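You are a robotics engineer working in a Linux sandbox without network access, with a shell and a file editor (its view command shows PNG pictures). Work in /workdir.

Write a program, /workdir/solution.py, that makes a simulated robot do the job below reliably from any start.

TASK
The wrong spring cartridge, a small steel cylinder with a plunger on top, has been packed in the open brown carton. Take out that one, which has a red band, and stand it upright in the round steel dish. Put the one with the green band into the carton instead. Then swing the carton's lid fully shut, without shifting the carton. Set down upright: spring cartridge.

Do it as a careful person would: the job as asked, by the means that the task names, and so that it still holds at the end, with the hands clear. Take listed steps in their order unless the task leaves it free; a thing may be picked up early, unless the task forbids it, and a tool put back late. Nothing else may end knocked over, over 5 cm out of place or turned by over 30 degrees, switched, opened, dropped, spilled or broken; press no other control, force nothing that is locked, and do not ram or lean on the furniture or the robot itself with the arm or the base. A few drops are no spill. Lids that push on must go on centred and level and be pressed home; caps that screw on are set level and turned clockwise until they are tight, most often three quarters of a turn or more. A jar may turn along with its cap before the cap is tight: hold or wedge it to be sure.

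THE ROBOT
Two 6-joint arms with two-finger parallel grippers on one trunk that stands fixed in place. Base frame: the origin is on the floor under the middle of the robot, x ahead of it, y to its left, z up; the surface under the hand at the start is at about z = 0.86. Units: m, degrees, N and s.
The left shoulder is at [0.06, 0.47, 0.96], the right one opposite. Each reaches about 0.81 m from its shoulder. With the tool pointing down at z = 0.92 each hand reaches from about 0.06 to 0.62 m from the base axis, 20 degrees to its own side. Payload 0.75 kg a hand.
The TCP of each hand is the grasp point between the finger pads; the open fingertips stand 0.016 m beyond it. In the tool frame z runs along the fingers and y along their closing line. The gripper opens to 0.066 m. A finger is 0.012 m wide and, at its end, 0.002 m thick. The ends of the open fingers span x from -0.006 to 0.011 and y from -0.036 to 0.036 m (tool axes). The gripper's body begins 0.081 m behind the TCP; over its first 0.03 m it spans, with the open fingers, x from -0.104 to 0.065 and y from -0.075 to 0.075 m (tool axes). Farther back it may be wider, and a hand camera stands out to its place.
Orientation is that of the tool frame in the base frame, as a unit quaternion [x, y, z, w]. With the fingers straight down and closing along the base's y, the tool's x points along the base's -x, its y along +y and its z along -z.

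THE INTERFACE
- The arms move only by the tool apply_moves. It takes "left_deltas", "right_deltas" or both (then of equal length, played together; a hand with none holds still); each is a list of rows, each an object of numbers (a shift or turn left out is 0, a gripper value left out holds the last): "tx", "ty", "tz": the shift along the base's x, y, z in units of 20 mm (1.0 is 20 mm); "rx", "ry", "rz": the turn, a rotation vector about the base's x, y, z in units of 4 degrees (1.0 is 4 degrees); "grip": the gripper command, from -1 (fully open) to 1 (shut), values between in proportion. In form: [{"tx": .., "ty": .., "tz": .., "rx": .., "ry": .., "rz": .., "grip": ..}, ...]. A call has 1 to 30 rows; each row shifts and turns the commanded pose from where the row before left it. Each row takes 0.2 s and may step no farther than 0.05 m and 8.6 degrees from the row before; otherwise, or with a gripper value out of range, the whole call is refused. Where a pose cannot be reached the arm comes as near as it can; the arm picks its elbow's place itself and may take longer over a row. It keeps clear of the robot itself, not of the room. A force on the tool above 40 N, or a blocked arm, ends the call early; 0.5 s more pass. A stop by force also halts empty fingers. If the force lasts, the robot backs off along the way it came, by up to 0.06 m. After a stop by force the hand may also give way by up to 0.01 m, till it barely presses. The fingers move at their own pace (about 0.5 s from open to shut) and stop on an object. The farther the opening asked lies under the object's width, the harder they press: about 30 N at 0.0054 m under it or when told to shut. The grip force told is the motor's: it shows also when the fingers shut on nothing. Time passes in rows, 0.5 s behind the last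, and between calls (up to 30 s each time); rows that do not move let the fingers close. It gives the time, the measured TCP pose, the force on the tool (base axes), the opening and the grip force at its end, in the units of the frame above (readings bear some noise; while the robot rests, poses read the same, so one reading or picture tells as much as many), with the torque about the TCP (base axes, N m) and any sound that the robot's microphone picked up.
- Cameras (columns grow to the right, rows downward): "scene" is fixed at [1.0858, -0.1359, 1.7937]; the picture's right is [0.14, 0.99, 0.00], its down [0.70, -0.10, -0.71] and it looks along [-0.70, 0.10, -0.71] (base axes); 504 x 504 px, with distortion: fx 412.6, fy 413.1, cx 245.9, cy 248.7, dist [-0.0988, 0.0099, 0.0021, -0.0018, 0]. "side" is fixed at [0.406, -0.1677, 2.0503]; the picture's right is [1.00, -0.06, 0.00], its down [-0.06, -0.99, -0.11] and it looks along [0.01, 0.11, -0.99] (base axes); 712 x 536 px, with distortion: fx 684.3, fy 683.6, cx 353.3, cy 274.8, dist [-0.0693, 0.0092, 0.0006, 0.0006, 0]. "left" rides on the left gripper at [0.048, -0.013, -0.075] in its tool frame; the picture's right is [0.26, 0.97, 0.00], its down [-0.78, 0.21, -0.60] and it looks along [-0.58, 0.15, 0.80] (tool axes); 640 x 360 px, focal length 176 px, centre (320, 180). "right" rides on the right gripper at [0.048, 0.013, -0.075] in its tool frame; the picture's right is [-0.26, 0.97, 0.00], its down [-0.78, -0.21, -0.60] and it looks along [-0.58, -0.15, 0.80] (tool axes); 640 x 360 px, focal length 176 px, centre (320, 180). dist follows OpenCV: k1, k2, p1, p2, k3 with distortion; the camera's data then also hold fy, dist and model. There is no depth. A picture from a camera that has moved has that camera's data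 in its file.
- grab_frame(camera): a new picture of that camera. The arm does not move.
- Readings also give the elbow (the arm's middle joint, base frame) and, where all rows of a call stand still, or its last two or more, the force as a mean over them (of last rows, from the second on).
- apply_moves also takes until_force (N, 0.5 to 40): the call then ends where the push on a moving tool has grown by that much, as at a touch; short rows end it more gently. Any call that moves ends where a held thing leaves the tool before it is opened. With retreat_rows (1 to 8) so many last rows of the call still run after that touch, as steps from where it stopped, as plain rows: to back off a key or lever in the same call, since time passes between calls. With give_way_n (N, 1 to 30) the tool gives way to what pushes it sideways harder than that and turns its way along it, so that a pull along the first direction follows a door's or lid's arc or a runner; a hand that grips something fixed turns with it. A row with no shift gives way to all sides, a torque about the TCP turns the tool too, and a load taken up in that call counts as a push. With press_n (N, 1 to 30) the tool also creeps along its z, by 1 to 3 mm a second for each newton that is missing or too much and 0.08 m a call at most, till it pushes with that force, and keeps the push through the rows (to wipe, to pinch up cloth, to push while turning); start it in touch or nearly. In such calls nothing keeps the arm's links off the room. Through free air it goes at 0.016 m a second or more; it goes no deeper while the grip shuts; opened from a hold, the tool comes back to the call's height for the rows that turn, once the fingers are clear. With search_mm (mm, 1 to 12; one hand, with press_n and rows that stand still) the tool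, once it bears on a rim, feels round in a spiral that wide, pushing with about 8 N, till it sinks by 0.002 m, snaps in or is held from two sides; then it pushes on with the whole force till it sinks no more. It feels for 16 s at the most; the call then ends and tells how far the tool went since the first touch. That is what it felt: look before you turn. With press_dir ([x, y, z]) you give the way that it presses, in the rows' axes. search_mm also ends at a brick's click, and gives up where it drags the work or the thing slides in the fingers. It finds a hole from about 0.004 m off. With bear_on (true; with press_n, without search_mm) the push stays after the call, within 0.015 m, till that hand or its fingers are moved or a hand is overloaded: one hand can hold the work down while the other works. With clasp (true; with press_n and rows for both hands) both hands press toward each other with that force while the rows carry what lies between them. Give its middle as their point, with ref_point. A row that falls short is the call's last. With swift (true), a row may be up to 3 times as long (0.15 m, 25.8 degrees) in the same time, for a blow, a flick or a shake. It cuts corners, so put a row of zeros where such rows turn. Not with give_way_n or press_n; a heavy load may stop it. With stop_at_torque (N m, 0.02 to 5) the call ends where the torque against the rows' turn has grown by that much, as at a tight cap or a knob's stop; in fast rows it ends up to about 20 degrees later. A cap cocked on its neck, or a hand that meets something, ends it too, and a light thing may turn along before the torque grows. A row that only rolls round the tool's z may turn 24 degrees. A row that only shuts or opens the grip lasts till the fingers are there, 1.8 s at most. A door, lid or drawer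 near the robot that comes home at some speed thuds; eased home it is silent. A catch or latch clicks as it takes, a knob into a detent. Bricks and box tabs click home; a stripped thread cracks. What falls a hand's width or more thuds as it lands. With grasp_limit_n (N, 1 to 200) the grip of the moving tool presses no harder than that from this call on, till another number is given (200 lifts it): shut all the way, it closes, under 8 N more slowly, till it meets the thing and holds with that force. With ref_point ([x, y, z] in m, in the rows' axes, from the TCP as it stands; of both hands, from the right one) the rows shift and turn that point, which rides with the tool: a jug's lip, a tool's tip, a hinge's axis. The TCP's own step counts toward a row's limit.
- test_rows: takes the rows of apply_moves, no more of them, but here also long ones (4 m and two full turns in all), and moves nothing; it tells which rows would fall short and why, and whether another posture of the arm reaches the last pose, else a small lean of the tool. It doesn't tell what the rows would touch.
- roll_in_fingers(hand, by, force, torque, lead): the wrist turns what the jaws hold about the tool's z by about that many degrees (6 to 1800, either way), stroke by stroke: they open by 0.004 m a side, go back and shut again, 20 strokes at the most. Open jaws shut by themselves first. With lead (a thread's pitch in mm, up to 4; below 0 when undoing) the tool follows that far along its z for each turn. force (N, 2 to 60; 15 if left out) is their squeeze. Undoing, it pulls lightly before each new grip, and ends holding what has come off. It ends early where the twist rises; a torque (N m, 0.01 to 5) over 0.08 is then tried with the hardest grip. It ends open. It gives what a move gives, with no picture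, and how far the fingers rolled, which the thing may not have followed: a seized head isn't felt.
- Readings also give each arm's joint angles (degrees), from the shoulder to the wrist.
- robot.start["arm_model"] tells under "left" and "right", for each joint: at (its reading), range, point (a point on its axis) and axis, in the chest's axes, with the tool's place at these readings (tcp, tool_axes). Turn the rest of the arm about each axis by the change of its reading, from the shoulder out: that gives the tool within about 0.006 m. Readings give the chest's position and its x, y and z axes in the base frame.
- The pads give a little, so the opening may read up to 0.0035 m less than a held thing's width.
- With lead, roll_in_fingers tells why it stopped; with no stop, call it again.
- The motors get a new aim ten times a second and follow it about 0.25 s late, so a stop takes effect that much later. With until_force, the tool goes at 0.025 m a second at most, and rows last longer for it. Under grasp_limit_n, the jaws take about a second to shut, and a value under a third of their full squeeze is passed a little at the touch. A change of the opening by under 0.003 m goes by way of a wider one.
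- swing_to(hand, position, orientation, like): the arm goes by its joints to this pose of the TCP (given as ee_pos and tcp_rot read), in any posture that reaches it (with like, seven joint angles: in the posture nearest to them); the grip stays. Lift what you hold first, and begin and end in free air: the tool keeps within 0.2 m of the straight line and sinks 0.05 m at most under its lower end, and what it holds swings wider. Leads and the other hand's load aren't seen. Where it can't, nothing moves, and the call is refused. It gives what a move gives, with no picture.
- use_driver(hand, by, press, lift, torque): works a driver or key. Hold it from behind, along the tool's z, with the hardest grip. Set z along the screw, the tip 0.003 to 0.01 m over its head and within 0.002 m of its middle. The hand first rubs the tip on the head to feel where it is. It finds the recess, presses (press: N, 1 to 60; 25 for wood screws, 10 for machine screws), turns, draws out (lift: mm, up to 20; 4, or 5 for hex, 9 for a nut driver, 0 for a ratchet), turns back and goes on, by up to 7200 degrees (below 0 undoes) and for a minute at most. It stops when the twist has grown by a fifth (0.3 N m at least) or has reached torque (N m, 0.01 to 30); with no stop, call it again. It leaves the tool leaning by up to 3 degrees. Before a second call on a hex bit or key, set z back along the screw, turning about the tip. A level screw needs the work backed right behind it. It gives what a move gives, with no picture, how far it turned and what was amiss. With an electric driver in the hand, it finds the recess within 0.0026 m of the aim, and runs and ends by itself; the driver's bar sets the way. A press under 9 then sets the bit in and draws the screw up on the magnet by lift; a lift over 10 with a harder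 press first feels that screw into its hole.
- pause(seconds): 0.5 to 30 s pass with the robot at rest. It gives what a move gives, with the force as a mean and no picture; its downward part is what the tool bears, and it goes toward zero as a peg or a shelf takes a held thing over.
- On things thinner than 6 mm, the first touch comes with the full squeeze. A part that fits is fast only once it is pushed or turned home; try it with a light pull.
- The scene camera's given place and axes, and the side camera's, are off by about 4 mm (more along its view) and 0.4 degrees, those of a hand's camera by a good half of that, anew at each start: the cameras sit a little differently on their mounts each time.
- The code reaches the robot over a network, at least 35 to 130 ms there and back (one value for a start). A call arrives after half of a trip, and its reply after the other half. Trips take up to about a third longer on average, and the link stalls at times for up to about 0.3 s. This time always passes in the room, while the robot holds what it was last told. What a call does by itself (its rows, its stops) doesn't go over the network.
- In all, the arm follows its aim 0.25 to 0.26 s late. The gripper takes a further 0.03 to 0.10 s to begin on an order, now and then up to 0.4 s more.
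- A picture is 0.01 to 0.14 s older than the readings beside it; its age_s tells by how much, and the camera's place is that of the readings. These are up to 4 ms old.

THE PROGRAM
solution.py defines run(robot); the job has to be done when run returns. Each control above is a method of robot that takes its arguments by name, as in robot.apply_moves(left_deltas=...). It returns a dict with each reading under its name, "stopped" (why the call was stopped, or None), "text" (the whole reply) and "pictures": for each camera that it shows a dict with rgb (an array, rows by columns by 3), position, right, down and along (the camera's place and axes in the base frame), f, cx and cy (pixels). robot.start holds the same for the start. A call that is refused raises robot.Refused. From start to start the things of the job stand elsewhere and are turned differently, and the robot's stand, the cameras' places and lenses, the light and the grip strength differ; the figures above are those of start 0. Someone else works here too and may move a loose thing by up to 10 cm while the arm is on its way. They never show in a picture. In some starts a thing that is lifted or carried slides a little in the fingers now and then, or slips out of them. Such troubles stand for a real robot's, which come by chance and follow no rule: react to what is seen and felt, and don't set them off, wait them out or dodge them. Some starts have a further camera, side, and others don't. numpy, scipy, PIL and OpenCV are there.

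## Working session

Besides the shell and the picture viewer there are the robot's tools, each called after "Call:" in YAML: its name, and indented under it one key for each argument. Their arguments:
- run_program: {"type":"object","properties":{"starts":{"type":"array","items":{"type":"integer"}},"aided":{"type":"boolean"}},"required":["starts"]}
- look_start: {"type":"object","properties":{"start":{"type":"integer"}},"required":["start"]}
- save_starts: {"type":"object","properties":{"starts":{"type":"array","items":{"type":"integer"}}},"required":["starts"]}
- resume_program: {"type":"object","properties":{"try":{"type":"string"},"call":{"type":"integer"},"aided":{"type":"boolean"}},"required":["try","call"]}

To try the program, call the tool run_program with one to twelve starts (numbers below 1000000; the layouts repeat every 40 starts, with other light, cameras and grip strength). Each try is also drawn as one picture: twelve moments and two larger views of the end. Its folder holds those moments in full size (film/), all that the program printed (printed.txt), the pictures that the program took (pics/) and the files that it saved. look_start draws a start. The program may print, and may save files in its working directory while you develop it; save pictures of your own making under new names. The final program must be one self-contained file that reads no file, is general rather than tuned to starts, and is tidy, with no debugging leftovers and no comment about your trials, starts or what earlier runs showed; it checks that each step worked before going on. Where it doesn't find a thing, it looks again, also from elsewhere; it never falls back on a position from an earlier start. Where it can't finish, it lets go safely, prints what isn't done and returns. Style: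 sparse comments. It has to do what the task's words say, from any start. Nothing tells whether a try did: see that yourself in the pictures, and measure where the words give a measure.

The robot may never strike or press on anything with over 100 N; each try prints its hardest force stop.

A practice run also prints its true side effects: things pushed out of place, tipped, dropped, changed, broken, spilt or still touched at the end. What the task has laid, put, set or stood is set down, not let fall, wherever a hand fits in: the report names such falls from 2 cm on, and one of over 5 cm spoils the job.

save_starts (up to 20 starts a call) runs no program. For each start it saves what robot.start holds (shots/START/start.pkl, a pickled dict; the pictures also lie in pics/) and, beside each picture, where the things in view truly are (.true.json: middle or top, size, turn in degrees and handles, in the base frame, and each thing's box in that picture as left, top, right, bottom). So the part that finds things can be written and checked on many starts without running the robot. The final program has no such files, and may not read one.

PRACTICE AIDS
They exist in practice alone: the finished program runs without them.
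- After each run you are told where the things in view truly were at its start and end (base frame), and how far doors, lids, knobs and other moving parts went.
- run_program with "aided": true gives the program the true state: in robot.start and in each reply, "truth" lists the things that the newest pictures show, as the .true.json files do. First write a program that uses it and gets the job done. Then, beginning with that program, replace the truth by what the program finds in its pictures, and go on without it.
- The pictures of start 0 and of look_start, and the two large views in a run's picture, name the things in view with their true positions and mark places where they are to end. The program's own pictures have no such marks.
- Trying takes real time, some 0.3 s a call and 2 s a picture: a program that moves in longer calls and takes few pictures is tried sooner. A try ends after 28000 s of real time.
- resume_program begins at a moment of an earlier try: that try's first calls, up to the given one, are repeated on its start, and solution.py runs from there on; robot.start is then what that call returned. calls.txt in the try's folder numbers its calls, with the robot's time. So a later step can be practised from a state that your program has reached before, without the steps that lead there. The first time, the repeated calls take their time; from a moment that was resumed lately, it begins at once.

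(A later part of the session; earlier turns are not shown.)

View /workdir/v/a.png

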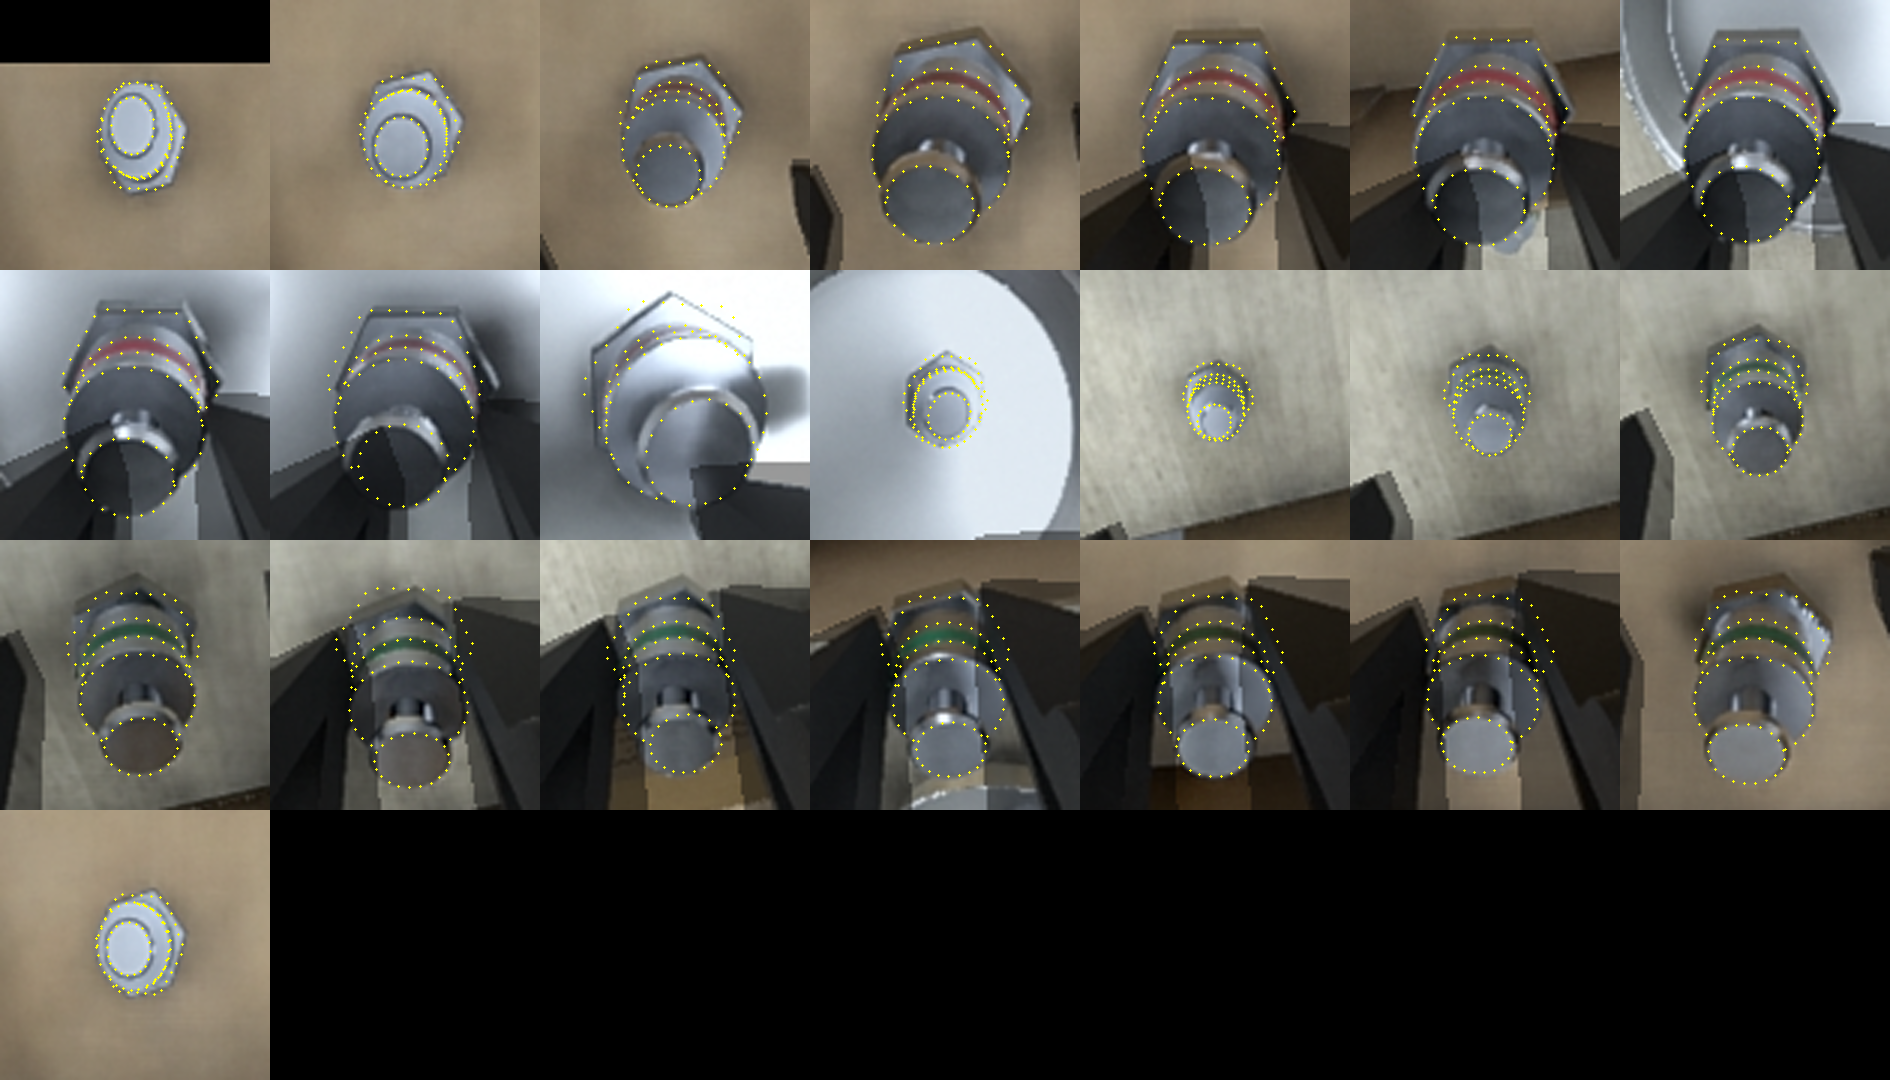

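```bash
cd /workdir; ls; ls runs; wc -l src/*; cat common.py; cat src/a_base.py src/b_see.py
```

```text
cam.py
common.py
crop.py
geo.py
grip.py
head.py
mont.py
o1
o2
pics
runs
shots
solution.py
src
start0
summ.py
t_blob.py
t_cal.py
t_dish.py
t_fit.py
t_glob.py
t_plan.py
v
z.py
003_start0
004_start0
005_start0
006_start0
007_start7
008_start7
009_start2
   41 src/a_base.py
  121 src/b2_things.py
  107 src/b3_cart.py
  106 src/b_see.py
   96 src/c_plan.py
   46 src/d_arm.py
   42 src/x_truth.py
  559 total
import glob,pickle,json,types,time,sys,os
exec(''.join(open(f).read() for f in sorted(glob.glob('/workdir/src/[a-d]*.py'))))
np.set_printoptions(precision=2,suppress=True,linewidth=170)
def shot(s):
    st=pickle.load(open(f'shots/{s}/start.pkl','rb'));th={}
    for c in st['pictures']:
        for x in json.load(open(f'shots/{s}/pics/000_{c}.true.json'))['things']:
            n=x['name']
            if n=='spring cartridge': n='red' if x['centre'][2]>0.875 else 'green'
            th[n]=np.array(x.get('centre',x.get('top')))
    return st,th
def hview(l,h='right'):
    p,R,g=l['arm'];return View(l['pictures'][h],types.SimpleNamespace(position=p,axes=R,gap=g))
def draw(v,pts,scale=2,crop=None,gamma=0.8):
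    im=(v.rgb**gamma*255*(0.6+0.4*v.free[...,None])).astype(np.uint8)[...,::-1]
    o=np.zeros(2)
    if crop is not None:
        c,r=crop;o=np.array(c).round().astype(int)-r
        im=cv2.copyMakeBorder(im,400,400,400,400,0)[o[1]+400:o[1]+400+2*r,o[0]+400:o[0]+400+2*r]
    im=cv2.resize(im,None,fx=scale,fy=scale,interpolation=cv2.INTER_CUBIC)
    for P,col in zip(pts,((0,255,255),(255,0,255),(0,255,0))):
        for p in v.pixels(np.reshape(P,(-1,3))):
            if np.abs(p).max()<5000: cv2.circle(im,tuple(((p-o+0.5)*scale-0.5).round().astype(int).tolist()),1,col,-1)
    return im
def tile(ims,cols,out='v/a.png'):
    h=max(i.shape[0] for i in ims);w=max(i.shape[1] for i in ims)
    M=np.zeros(((len(ims)+cols-1)//cols*h,cols*w,3),np.uint8)
    for k,i in enumerate(ims): M[k//cols*h:k//cols*h+i.shape[0],k%cols*w:k%cols*w+i.shape[1]]=i
    cv2.imwrite(out,M)
"""Swap the spring cartridge in the carton for the right one, then shut the lid."""
import itertools

import cv2
import numpy as np
from scipy.optimize import least_squares, minimize
from scipy.spatial.transform import Rotation

TABLE = 0.86
UP = np.array([0.0, 0.0, 1.0])

# Carton: half length, half width, height, card thickness, lid length. The hinge is on its +y side.
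HX, HY, HIGH, CARD, LID = 0.121, 0.083, 0.112, 0.003, 0.166
DISH_RADIUS, DISH_HIGH, DISH_INNER, DISH_FLOOR = 0.075, 0.042, 0.063, 0.014
# Cartridge: (radius, from, to) of its foot, body and plunger head, along its axis from its middle.
MIDDLE, BODY, BAND = 0.016, 0.0106, 0.004
PARTS = ((0.013, -MIDDLE, -0.011), (BODY, -MIDDLE, 0.011), (0.006, 0.021, 0.024))

SHOULDER = {'left': np.array([0.06, 0.47, 0.96]), 'right': np.array([0.06, -0.47, 0.96])}
UPPER_ARM, FOREARM, WRIST, TIP, MAX_GAP = 0.3058, 0.3, 0.2, 0.016, 0.066


class Failed(Exception):
    pass


def unit(v):
    return v / np.maximum(np.linalg.norm(v, axis=-1, keepdims=True), 1e-9)


def turn(axis, degrees):
    return Rotation.from_euler(axis, degrees, degrees=True).as_matrix()


def tool_axes(yaw, lean):
    """Fingers down and closing level; lean > 0 swings the tips out toward the heading yaw."""
    yaw, lean = np.broadcast_arrays(yaw, lean)
    angles = np.stack([yaw, 180.0 - lean], -1)
    return Rotation.from_euler('ZY', angles, degrees=True).as_matrix()


class View:
    """A picture with its camera. Given the arm that carries the camera, the fingers are left out."""

    def __init__(self, picture, arm=None):
        self.rgb = np.asarray(picture['rgb'])[..., :3].astype(np.float32) / 255
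        self.position = np.array(picture['position'], float)
        self.axes = np.array([picture['right'], picture['down'], picture['along']], float)
        self.focal = np.array([picture['f'], picture.get('fy') or picture['f']])
        self.centre = np.array([picture['cx'], picture['cy']])
        self.dist = picture.get('dist')
        self.free = np.ones(self.rgb.shape[:2], np.float32)
        self.fields = {}
        if arm is not None:
            self.tcp, self.tool = arm.position, arm.axes
            for side in (-1, 1):
                outline = self.pixels(finger_points(arm.gap, side) @ arm.axes.T + arm.position)
                cv2.fillConvexPoly(self.free, cv2.convexHull(outline.round().astype(np.int32)), 0)

    def pixels(self, points):
        local = ((points - self.position).reshape(-1, 3) @ self.axes.T).reshape(np.shape(points))
        flat = local[..., :2] / np.maximum(local[..., 2:], 1e-3)
        if self.dist is not None:
            k1, k2, p1, p2, k3 = self.dist
            x, y = flat[..., 0], flat[..., 1]
            r2 = np.minimum(x * x + y * y, 2)
            gain = 1 + r2 * (k1 + r2 * (k2 + r2 * k3))
            flat = np.stack([x * gain + 2 * p1 * x * y + p2 * (r2 + 2 * x * x),
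                             y * gain + 2 * p2 * x * y + p1 * (r2 + 2 * y * y)], -1)
        return flat * self.focal + self.centre

    def sample(self, image, pixels):
        flat = np.clip(pixels, -50, 5000).astype(np.float32).reshape(-1, pixels.shape[-2], 2)
        values = np.concatenate([cv2.remap(image, flat[i:i + 30000], None, cv2.INTER_LINEAR)
                                 for i in range(0, len(flat), 30000)])
        return values.reshape(pixels.shape[:-1] + image.shape[2:])

    def tones(self, blur=0.6):
        """Log brightness, red against green, and yellow against blue."""
        r, g, b = cv2.split(np.log(cv2.GaussianBlur(self.rgb, (0, 0), blur) + 0.12))
        return cv2.merge([(r + g + b) / 3, r - g, (r + g) / 2 - b])

    def field(self, blur):
        """Edge strength, saturating toward 1, as a vector at twice the edge's angle."""
        if blur not in self.fields:
            tones = self.tones() * np.float32([1, 2.5, 2])
            gx, gy = (cv2.Scharr(tones, cv2.CV_32F, *order, scale=1 / 32) for order in ((1, 0), (0, 1)))
            xx, yy, xy = (gx * gx).sum(-1), (gy * gy).sum(-1), (gx * gy).sum(-1)
            size = np.sqrt(xx + yy) + 1e-6
            scale = cv2.erode(self.free, np.ones((5, 5))) / (size * (size + 0.06))
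            field = cv2.merge([(yy - xx) * scale, -2 * xy * scale])
            self.fields[blur] = cv2.GaussianBlur(field, (0, 0), blur) * (1 + blur / 2) if blur else field
        return self.fields[blur]

    def match(self, points, directions, blur):
        """How well the picture's edges run through the points along the directions (-1 to 1 each)."""
        pixels = self.pixels(points)
        dx, dy = np.moveaxis(unit(self.pixels(points + 0.001 * directions) - pixels), -1, 0)
        field = self.sample(self.field(blur), pixels)
        return field[..., 0] * (dx * dx - dy * dy) + field[..., 1] * 2 * dx * dy

    def sees(self, points):
        return self.sample(self.free, self.pixels(points).reshape(1, -1, 2)).reshape(np.shape(points)[:-1]) > 0.99


def finger_points(gap, side):
    """Corners of one finger, in the tool frame."""
    rings = ((-75, -20, 20, 27), (-58, -29, 26, 27), (-42, -26, 26, 25), (-14, -15, 16, 14), (16, -4, 8, 2))
    return np.array([(x, side * (gap * 500 + y), z) for z, low, high, thick in rings
                     for x in (low, high) for y in (0, thick)]) / 1000


def climb(score, start, spread, rounds=10, count=160):
    """Maximise score (of a batch of parameter rows) by sampling round the best rows, again and again."""
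    random = np.random.default_rng(0)
    mean = best = np.array(start, float)
    shape = np.diag(np.array(spread, float))
    for _ in range(rounds):
        trials = mean + random.standard_normal((count, len(shape))) @ shape
        trials[0] = best
        scores = score(trials)
        elite = trials[np.argsort(-scores)[:count // 8]]
        shape = (elite - mean) / np.sqrt(len(elite))
        best, mean = elite[0], elite.mean(0)
    return best, float(scores.max())


def line_points(corners, spacing):
    """Points and directions along a chain of corners."""
    points, directions = [], []
    for a, b in zip(np.array(corners[:-1], float), np.array(corners[1:], float)):
        count = max(2, round(np.linalg.norm(b - a) / spacing))
        points.append(a + np.outer((np.arange(count) + 0.5) / count, b - a))
        directions.append(np.tile(unit(b - a), (count, 1)))
    return np.vstack(points), np.vstack(directions)


def ring_points(radius, height, count):
    angles = np.arange(count) * 2 * np.pi / count
    cos, sin = np.cos(angles), np.sin(angles)
    return np.c_[radius * cos, radius * sin, np.full(count, height)], np.c_[-sin, cos, 0 * cos]


def joined(parts):
    return tuple(np.vstack(column) for column in zip(*parts))
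```

```bash
cd /workdir; cat src/b2_things.py src/b3_cart.py
```

```text
def lid_point(x, along, angle, out=0.0):
    """A point on the lid, in the carton's frame."""
    cos, sin = np.cos(np.radians(angle)), np.sin(np.radians(angle))
    return np.stack(np.broadcast_arrays(x, HY - along * cos + out * sin, HIGH + along * sin + out * cos), -1)


def hidden_by_carton(points, eye, lid):
    """Which points (carton frame) the walls or the lid hide from the eye."""
    rays = eye - points
    points = points + 0.005 * unit(rays)
    hinge = np.array([-HX, HY, HIGH])
    faces = [((-HX, s * HY, 0), (2 * HX, 0, 0), (0, 0, HIGH)) for s in (-1, 1)]
    faces += [((s * HX, -HY, 0), (0, 2 * HY, 0), (0, 0, HIGH)) for s in (-1, 1)]
    faces.append((hinge, (2 * HX, 0, 0), lid_point(-HX, LID, lid) - hinge))
    hidden = np.zeros(points.shape[:-1], bool)
    for corner, a, b in np.array(faces, float):
        normal = np.cross(a, b)
        share = (corner - points) @ normal / (rays @ normal + 1e-12)
        hit = points + share[..., None] * rays - corner
        hidden |= (share > 0) & (share < 1) & (abs(hit @ a / (a @ a) - 0.5) < 0.5) & (abs(hit @ b / (b @ b) - 0.5) < 0.5)
    return hidden


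def box_edges(spacing):
    def loop(inset, z):
        return [(a * (HX - inset), b * (HY - inset), z) for a, b in ((1, 1), (1, -1), (-1, -1), (-1, 1), (1, 1))]
    chains = [loop(0, HIGH), loop(0, 0), loop(CARD, CARD)]
    chains += [[(a * HX, b * HY, 0), (a * HX, b * HY, HIGH)] for a in (-1, 1) for b in (-1, 1)]
    return joined(line_points(chain, spacing) for chain in chains)


def lid_edges(angle, spacing):
    return line_points([lid_point(x, along, angle, CARD) for x, along in ((-HX, 0), (-HX, LID), (HX, LID), (HX, 0))], spacing)


def carton_frame(points, carton):
    return (points - (carton[0], carton[1], TABLE)) @ turn('z', carton[2])


def in_sight(view, edges, carton):
    keep = ~hidden_by_carton(edges[0], carton_frame(view.position, carton), carton[3])
    return edges[0][keep], edges[1][keep]


def on_table(edges, rows):
    """The edges set on the table at each row's x, y and yaw."""
    axes = turn('z', rows[:, 2:3]).reshape(-1, 3, 3).transpose(0, 2, 1)
    return edges[0] @ axes + np.c_[rows[:, :2], np.full(len(rows), TABLE)][:, None], edges[1] @ axes


def grid(*ranges):
    return np.stack(np.meshgrid(*ranges, indexing='ij'), -1).reshape(-1, len(ranges))


def peaks(rows, scores, count, apart):
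    """Indices of the best rows that lie apart from each other."""
    found, scores = [], scores.copy()
    for _ in range(count):
        found.append(int(np.argmax(scores)))
        scores[np.linalg.norm(rows[:, :2] - rows[found[-1], :2], axis=1) < apart] = -np.inf
    return found


def in_batches(score, rows, size=2000):
    return np.concatenate([score(rows[i:i + size]) for i in range(0, len(rows), size)])


def lid_angle(views, carton):
    angles = np.arange(0, 176, 1.0)
    scores = np.zeros(len(angles))
    for view, (i, angle) in itertools.product(views, enumerate(angles)):
        points, directions = on_table(lid_edges(angle, 0.01), np.array([carton[:3]]))
        scores[i] += view.match(points, directions, 1.5).mean()
    return angles[np.argmax(scores)]


def find_carton(views, near=None):
    """(x, y, yaw, lid angle) of the carton, and how well it fits."""
    def scorer(guess, spacing, blur, with_lid, used):
        edges = joined([box_edges(spacing)] + [lid_edges(guess[3], spacing)] * with_lid)
        shown = [(view, in_sight(view, edges, guess)) for view in used]
        return lambda rows: np.mean([view.match(*on_table(e, rows), blur).mean(1) for view, e in shown], 0)

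    if near is None:
        guess = (0.45, 0.0, 0.0, 110.0)
        rows = grid(np.arange(0.25, 0.7, 0.01), np.arange(-0.35, 0.3, 0.01), np.arange(-30, 31, 6))
    else:
        guess = near
        rows = grid(np.arange(-0.12, 0.121, 0.01), np.arange(-0.12, 0.121, 0.01), np.arange(-24, 25, 6)) + near[:3]
    scores = in_batches(scorer(guess, 0.04, 2.5, False, views), rows)
    fits = []
    for i in peaks(rows, scores, 4, 0.025):
        row, _ = climb(scorer((*rows[i], guess[3]), 0.02, 1.5, False, views), rows[i], (0.006, 0.006, 3), 5, 80)
        carton = (*row, lid_angle(views, row))
        each = [climb(scorer(carton, 0.01, 0.7, True, [view]), row, (0.004, 0.004, 1), 5, 64) for view in views]
        fits.append((np.r_[np.mean([row for row, _ in each], 0), carton[3]], np.mean([fit for _, fit in each])))
    return max(fits, key=lambda fit: fit[1])


def find_dish(views, near=None, within=0.13):
    """(x, y) of the dish, and how well it fits."""
    edges = joined([ring_points(DISH_RADIUS, DISH_HIGH, 36), ring_points(DISH_INNER, DISH_FLOOR, 24)])

    def scorer(blur, used):
        def score(rows):
            points = edges[0] + np.c_[rows, np.full(len(rows), TABLE)][:, None]
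            return np.mean([view.match(points, edges[1], blur).mean(1) for view in used], 0)
        return score

    if near is None:
        rows = grid(np.arange(0.15, 0.7, 0.006), np.arange(-0.7, 0.3, 0.006))
    else:
        rows = grid(*[np.arange(-within, within, 0.005)] * 2) + near
    fits = []
    for i in peaks(rows, in_batches(scorer(2, views), rows), 4, 0.02):
        each = [climb(scorer(0.7, [view]), rows[i], (0.005, 0.005), 5, 64) for view in views]
        weights = np.maximum([fit for _, fit in each], 0.01) ** 2
        fits.append((np.average([row for row, _ in each], 0, weights), np.mean([fit for _, fit in each])))
    return max(fits, key=lambda fit: fit[1])


def across(axis):
    """Two unit vectors square to the axis and to each other."""
    first = unit(np.cross(axis, (0.31, 0.95, 0.02)))
    return first, np.cross(axis, first)


def blob_scores(view, middles):
    """How much each place looks like a small steel thing alone on wood or card."""
    tones = view.tones(0.8)
    first, second = across(unit(middles - view.position))

    def disc(radius, count):
        offsets = ring_points(radius, 0, count)[0]
        return view.pixels(middles[:, None] + offsets[:, :1] * first[:, None] + offsets[:, 1:2] * second[:, None])

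    inner, outer = disc(0.007, 6), disc(0.026, 12)
    inside, around = view.sample(tones, inner), view.sample(tones, outer)
    ground = np.median(around, 1, keepdims=True)
    warm = np.float32([0, 0.5, 1])
    cooler = np.quantile(around @ warm, 0.25, axis=1) - (inside @ warm).mean(1)
    stands_out = np.minimum(np.abs(inside - ground)[..., 0], 0.4).mean(1)
    untidy = np.quantile(np.abs(around - ground)[..., 0], 0.65, axis=1)
    seen = view.sample(view.free, inner).min(1) * (view.sample(view.free, outer).mean(1) > 0.6)
    return seen * (cooler + 0.3 * stands_out - 0.6 * untidy)


def likely_spots(views, world, near=None, within=0.14, count=4):
    """Middles of what may be cartridges on the bench or in the carton, likeliest first, with their scores."""
    if near is None:
        xy = grid(np.arange(0.17, 0.62, 0.004), np.arange(-0.62, 0.3, 0.004))
    else:
        xy = grid(*[np.arange(-within, within, 0.003)] * 2) + near[:2]
    middles = np.c_[xy, np.full(len(xy), TABLE + MIDDLE)]
    carton = world['carton']
    total = np.zeros(len(xy))
    for view in views:
        scores = in_batches(lambda rows: blob_scores(view, rows), middles, 10000)
        scores[hidden_by_carton(carton_frame(middles, carton), carton_frame(view.position, carton), carton[3])] = 0
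        scores = np.maximum(scores, 0).astype(np.float32).reshape(len(np.unique(xy[:, 0])), -1)
        slack = cv2.dilate(scores, np.ones((5, 5))) if len(views) > 1 else scores
        total += (0.7 * slack + 0.3 * scores).ravel() / len(views)
    total[np.linalg.norm(xy - world['dish'], axis=1) < DISH_RADIUS] = 0
    return [(middles[i], total[i]) for i in peaks(middles, total, count, 0.03)]


def cartridge_edges(eye):
    """The edges of a cartridge that an eye at this place (in its own frame) sees."""
    (foot, bottom, foot_top), (_, _, top), (head, _, head_top) = PARTS
    parts = [ring_points(head, head_top, 20)] + [ring_points(BODY, z, 28) for z in (top, BAND, -BAND)]
    corners = ring_points(foot / np.cos(np.pi / 6), foot_top if eye[2] > 0 else bottom, 6)[0]
    parts.append(line_points(np.vstack([corners, corners[:1]]), 0.003))
    if abs(unit(eye)[2]) < 0.8:
        side = BODY * unit(np.cross(UP, eye))
        parts += [line_points([s * side + foot_top * UP, s * side + top * UP], 0.003) for s in (-1, 1)]
    points, directions = joined(parts)
    rays = points[:, None] + np.arange(0.002, 0.05, 0.001)[:, None] * unit(eye - points)[:, None]
    radius, height = np.hypot(rays[..., 0], rays[..., 1]), rays[..., 2]
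    hidden = np.any([(radius < r - 3e-4) & (height > low) & (height < high) for r, low, high in PARTS], (0, 2))
    return points[~hidden], directions[~hidden]


def fit_cartridge(view, middle, axis, within=0.015, depth=0.006, tilt=5.0):
    """Middle and axis of the cartridge near the given ones, and how well it fits."""
    base = np.c_[(*across(axis), axis)]
    sight = unit(middle - view.position)
    shifts = np.array([*across(sight), sight])

    def pose(rows):
        leaning = Rotation.from_rotvec(rows[:, 3:5] @ base.T[:2], degrees=True).as_matrix()
        return middle + rows[:, :3] @ shifts, leaning @ base @ turn('z', rows[:, 5:]).reshape(-1, 3, 3)

    def scorer(guess, blur):
        (centre,), (axes,) = pose(guess[None])
        points, directions = cartridge_edges((view.position - centre) @ axes)
        count = max(view.sees(points @ axes.T + centre).sum(), 0.7 * len(points))

        def score(rows):
            centres, frames = pose(rows)
            frames = frames.transpose(0, 2, 1)
            unlikely = (rows[:, 2] / depth) ** 2 + (rows[:, 3:5] ** 2).sum(1) / tilt ** 2
            return view.match(points @ frames + centres[:, None], directions @ frames, blur).sum(1) / count - 0.004 * unlikely
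        return score

    pixel = np.linalg.norm(middle - view.position) / view.focal[0]
    steps = np.arange(-within, within + 1e-6, 1.3 * pixel)
    rows = grid(steps, steps, [0], [0], [0], [0])
    fits = []
    for i, spin in itertools.product(peaks(rows, in_batches(scorer(np.zeros(6), 1.0), rows), 3, 0.004), (-15, 15)):
        row = rows[i] + (0, 0, 0, 0, 0, spin)
        fits.append(climb(scorer(row, 0.8), row, (pixel, pixel, depth * 0.7, tilt * 0.7, tilt * 0.7, 10), 7, 96))
    row = max(fits, key=lambda fit: fit[1])[0]
    row, fit = climb(scorer(row, 0), row, (pixel / 2, pixel / 2, 0.002, 2, 2, 4), 10, 128)
    (centre,), (axes,) = pose(row[None])
    return centre, axes[:, 2], fit


def band_redness(view, middle, axis):
    """Red against green on the band, beside the bare steel above and below it."""
    toward = view.position - middle
    facing = unit(toward - (toward @ axis) * axis)
    arc = np.radians(np.arange(-50, 51, 10))[:, None]
    ring = middle + BODY * (np.cos(arc) * facing + np.sin(arc) * np.cross(axis, facing))
    tone = view.tones(0.4)[..., 1].copy()
    below, band, above = (view.sample(tone, view.pixels(ring + h * axis)) for h in (-0.008, 0, 0.008))
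    return float(np.median(band - (below + above) / 2))
```

```bash
cd /workdir; cat src/c_plan.py src/d_arm.py src/x_truth.py
```

```text
def box_points(low, high, step=9):
    axes = [np.linspace(a, b, int(np.ceil((b - a) / step)) + 1) for a, b in zip(low, high)]
    grid = np.stack(np.meshgrid(*axes, indexing='ij'), -1)
    outer = sum(np.isin(grid[..., k], (low[k], high[k])) * 1 for k in range(3))
    return grid[outer >= 2]


def hand_points(gap, hand='right'):
    """Points on the edges of the gripper, in its tool frame."""
    side = 1 if hand == 'right' else -1
    parts = [box_points((-18, -75, -101), (18, 75, -75)),
             box_points((-38, -20, -135), (28, 20, -92), 15),
             box_points((-65, -12, -135), (-38, 12, -116)),
             box_points((-22, -30, -215), (22, 30, -135), 25),
             box_points((-8, -8, -8), (8, 8, 8)) @ turn('y', -36).T + (54, 13 * side, -83),
             box_points((-21, -21, -13), (21, 21, 13)) @ turn('y', 25).T + (-83, 0, -117)]
    for z, low, high, thick in ((-58, -29, 26, 27), (-42, -26, 26, 25), (-14, -15, 16, 14), (16, -4, 8, 2)):
        parts.append([(x, s * (gap * 500 + y), z) for x in (low, high) for y in (0, thick) for s in (-1, 1)])
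    return np.vstack(parts) / 1000


def box_distance(*beyond):
    outside = np.sqrt(sum(np.maximum(b, 0) ** 2 for b in beyond))
    return outside + np.minimum(np.maximum.reduce(beyond), 0)


def clearance(points, world):
    """Least distance of each set of points from the carton, its lid, the dish and a placed cartridge."""
    x, y, yaw, lid = world['carton']
    x, y, z = np.moveaxis((points - (x, y, TABLE)) @ turn('z', yaw), -1, 0)
    x = np.abs(x)
    gap = box_distance(np.abs(box_distance(x - HX, np.abs(y) - HY) + 0.002) - 0.002, z - HIGH)
    cos, sin = np.cos(np.radians(lid)), np.sin(np.radians(lid))
    along = (z - HIGH) * sin - (y - HY) * cos
    inward = -(z - HIGH) * cos - (y - HY) * sin
    gap = np.minimum(gap, box_distance(x - HX, np.abs(along - LID / 2) - LID / 2, np.abs(inward) - CARD))
    flaps = np.abs(inward - 0.012) - 0.012
    gap = np.minimum(gap, box_distance(x - 0.072, np.abs(along - 0.161) - CARD, flaps))
    gap = np.minimum(gap, box_distance(np.abs(x - 0.115) - CARD, np.abs(along - 0.085) - 0.068, flaps))
    if world.get('dish') is not None:
        radius = np.linalg.norm(points[..., :2] - world['dish'], axis=-1)
        gap = np.minimum(gap, box_distance(np.abs(radius - DISH_RADIUS + 0.006) - 0.006, z - DISH_HIGH))
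    return gap.min(-1)


def arm_margin(hand, position, axes):
    """How far the arm stays inside its reach and its joints' ranges (m; 10 degrees count as 0.01)."""
    z = axes[..., 2]
    wrist = position - WRIST * z - SHOULDER[hand]
    span = np.linalg.norm(wrist, axis=-1, keepdims=True)
    out = unit(wrist * (1, 1, 0))
    bend = (UPPER_ARM ** 2 + span ** 2 - FOREARM ** 2) / (2 * UPPER_ARM * span)
    rise = np.arcsin(wrist[..., 2:] / span) + np.arccos(np.clip(bend, -1, 1))
    forearm = unit(wrist - UPPER_ARM * (np.cos(rise) * out + np.sin(rise) * UP))
    hinge = unit(np.cross(forearm, z))
    pitch = np.degrees(np.arccos(np.clip((forearm * z).sum(-1), -1, 1)))
    roll = np.degrees(np.arccos(np.clip((hinge * axes[..., 1]).sum(-1), -1, 1)))
    twist = np.degrees(np.arccos(np.clip((hinge * np.cross(UP, out)).sum(-1), -1, 1)))
    bracket = 0.083 * z - 0.085 * axes[..., 0]
    to_forearm = np.linalg.norm(bracket - np.minimum((bracket * forearm).sum(-1, keepdims=True), 0) * forearm, axis=-1)
    return np.minimum.reduce([0.6 - span[..., 0], (121 - pitch) / 1000, (pitch - 12) / 1000, (166 - roll) / 1000,
                              (80 - twist) / 1000, to_forearm - 0.065])


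def rate_poses(poses, world, points, enough=0.025):
    """Rate right-hand poses (x, y, z, yaw, lean) by their clearance; those out of reach rate far lower."""
    axes = tool_axes(poses[:, 3], poses[:, 4])
    margin = arm_margin('right', poses[:, :3], axes)
    rating = np.where(margin < 0, 10 * margin - 0.1, 0.0)
    near = margin > -0.01
    cloud = points @ axes[near].transpose(0, 2, 1) + poses[near, None, :3]
    rating[near] += np.minimum(clearance(cloud, world), enough)
    return rating + 0.1 * np.clip(margin, 0, 0.01)


def poses_at(spot, yaws, leans):
    """Poses that have the spot between the ends of the pads."""
    yaw, lean = (a.ravel() for a in np.meshgrid(yaws, leans, indexing='ij'))
    return np.c_[spot - tool_axes(yaw, lean) @ PINCH, yaw, lean]


def way_out(pose, world, points, top):
    """Poses from this one up to the height top, each as clear of everything as it can be."""
    path = [pose]
    while path[-1][2] < top:
        last = path[-1]
        across = (0,) if len(path) < 3 else (-0.005, 0, 0.005)
        steps = np.array(list(itertools.product((-0.012, -0.006, -0.003, 0, 0.003, 0.006, 0.012), across,
                                                (0.015,), (-5, 0, 5), (-4, -2, 0, 2, 4))))
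        effort = np.abs(steps) @ (0.04, 0.06, 0, 4e-5, 1.6e-4)
        steps[:, :3] = steps[:, :3] @ turn('z', last[3]).T
        path.append((last + steps)[np.argmax(rate_poses(last + steps, world, points) - effort)])


PINCH = np.array([0.002, 0.0, 0.012])
class Arm:
    """One arm. Keeps track of the commanded pose, which the soft joints trail."""

    def __init__(self, robot, hand):
        self.robot, self.hand = robot, hand
        self.read(robot.start)
        self.aim, self.aim_axes = self.position, self.axes

    def read(self, reply):
        self.position = np.array(reply[self.hand + '_ee_pos'], float)
        self.axes = Rotation.from_quat(reply[self.hand + '_tcp_rot']).as_matrix()
        self.gap = reply[self.hand + '_finger_gap']
        self.force = np.array(reply[self.hand + '_wrist_force'], float)

    def follow(self, path, step=0.03, gap=None, settle=2, **options):
        """Command the TCP through (position, axes) pairs. Returns why it stopped early, or None."""
        aims, rows = [(self.aim, self.aim_axes)], []
        for position, axes in path:
            shift = position - aims[-1][0]
            spin = Rotation.from_matrix(axes @ aims[-1][1].T).as_rotvec()
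            count = max(1, int(np.ceil(max(np.linalg.norm(shift) / step, np.degrees(np.linalg.norm(spin)) / 7))))
            for _ in range(count):
                aims.append((aims[-1][0] + shift / count, Rotation.from_rotvec(spin / count).as_matrix() @ aims[-1][1]))
                values = np.r_[shift / 0.02, np.degrees(spin) / 4] / count
                rows.append(dict(zip(('tx', 'ty', 'tz', 'rx', 'ry', 'rz'), values.tolist())))
        aims += aims[-1:] * settle
        rows += [{'tx': 0.0} for _ in range(settle)]
        if gap is not None:
            rows[0]['grip'] = float(np.clip(1 - 2 * gap / MAX_GAP, -1, 1))
        for first in range(0, len(rows), 30):
            reply = self.robot.apply_moves(**{self.hand + '_deltas': rows[first:first + 30]}, **options)
            self.read(reply)
            if reply['stopped']:
                self.aim, self.aim_axes = self.position, self.axes
                return reply['stopped']
        self.aim, self.aim_axes = aims[-1]
        return None

    def grip(self, gap, **options):
        return self.follow([], gap=gap, settle=3, **options)


def as_path(poses):
    return [(pose[:3], tool_axes(pose[3], pose[4])) for pose in poses]


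import pickle
LOG=[]
def thing(r,n):
    return [t for t in r['truth'] if t['name']==n]
def run(robot):
    try: body(robot)
    finally: pickle.dump(LOG,open('log.pkl','wb'))
def body(robot):
    np.set_printoptions(precision=3,suppress=True,linewidth=150)
    A=Arm(robot,'right');s=robot.start
    def snap(tag,c='right'):
        r=robot.grab_frame(camera=c);r['tag']=tag;r['arm']=(A.position,A.axes,A.gap);LOG.append(r)
        print(tag,A.position,(A.position-A.aim)*1000,A.gap,A.force,[(t['centre'],t['tilt']) for t in thing(r,'spring cartridge')],[t['centre'] for t in thing(r,'parts carton')])
    c=thing(s,'parts carton')[0]['centre']
    w={'carton':(c[0],c[1],0,110),'dish':np.array(thing(s,'dish')[0]['top'][:2])}
    red,green=sorted([np.array(t['centre'][:2]+t['foot_top_z'][:1]) for t in thing(s,'spring cartridge')],key=lambda p:-p[2])
    pts=hand_points(0.05)
    def best(foot,leans):
        P=poses_at(foot+0.018*UP,np.arange(-150,151,5),leans)
        r=rate_poses(P,w,pts)-abs(P[:,4])*5e-5-abs(P[:,3]+90)*1e-5
        path=way_out(P[r.argmax()],w,pts,1.02);print(path[0],r.max());return path
    def go(P,**k):
        st=A.follow(as_path(P),**k)
        if st: print('STOP',st)
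    def pick(path,tag):
        go(path[-1:],gap=0.05);snap(tag+'_top')
        go(path[-2:4:-1]);snap(tag+'_mid')
        go(path[4:1:-1]);snap(tag+'_hover')
        go(path[1::-1],step=0.01);snap(tag+'_low')
        A.grip(0);snap(tag+'_shut')
        go(path[1:]);snap(tag+'_up')
    def place(path,tag):
        go(path[-1:]);snap(tag+'_top')
        go(path[-2:1:-1]);snap(tag+'_hover')
        p=path[0].copy();p[2]-=0.003
        go([path[1],p],step=0.006);snap(tag+'_low')
        A.grip(0.05);snap(tag+'_open')
        go(path[1:]);snap(tag+'_up')
    p=best(red,np.arange(-40,41,2));pick(p,'red')
    place(best(np.r_[w['dish'],0.863],[p[0,4]]),'dish')
    pick(best(green,[p[0,4]]),'green')
    place(p,'box')
```

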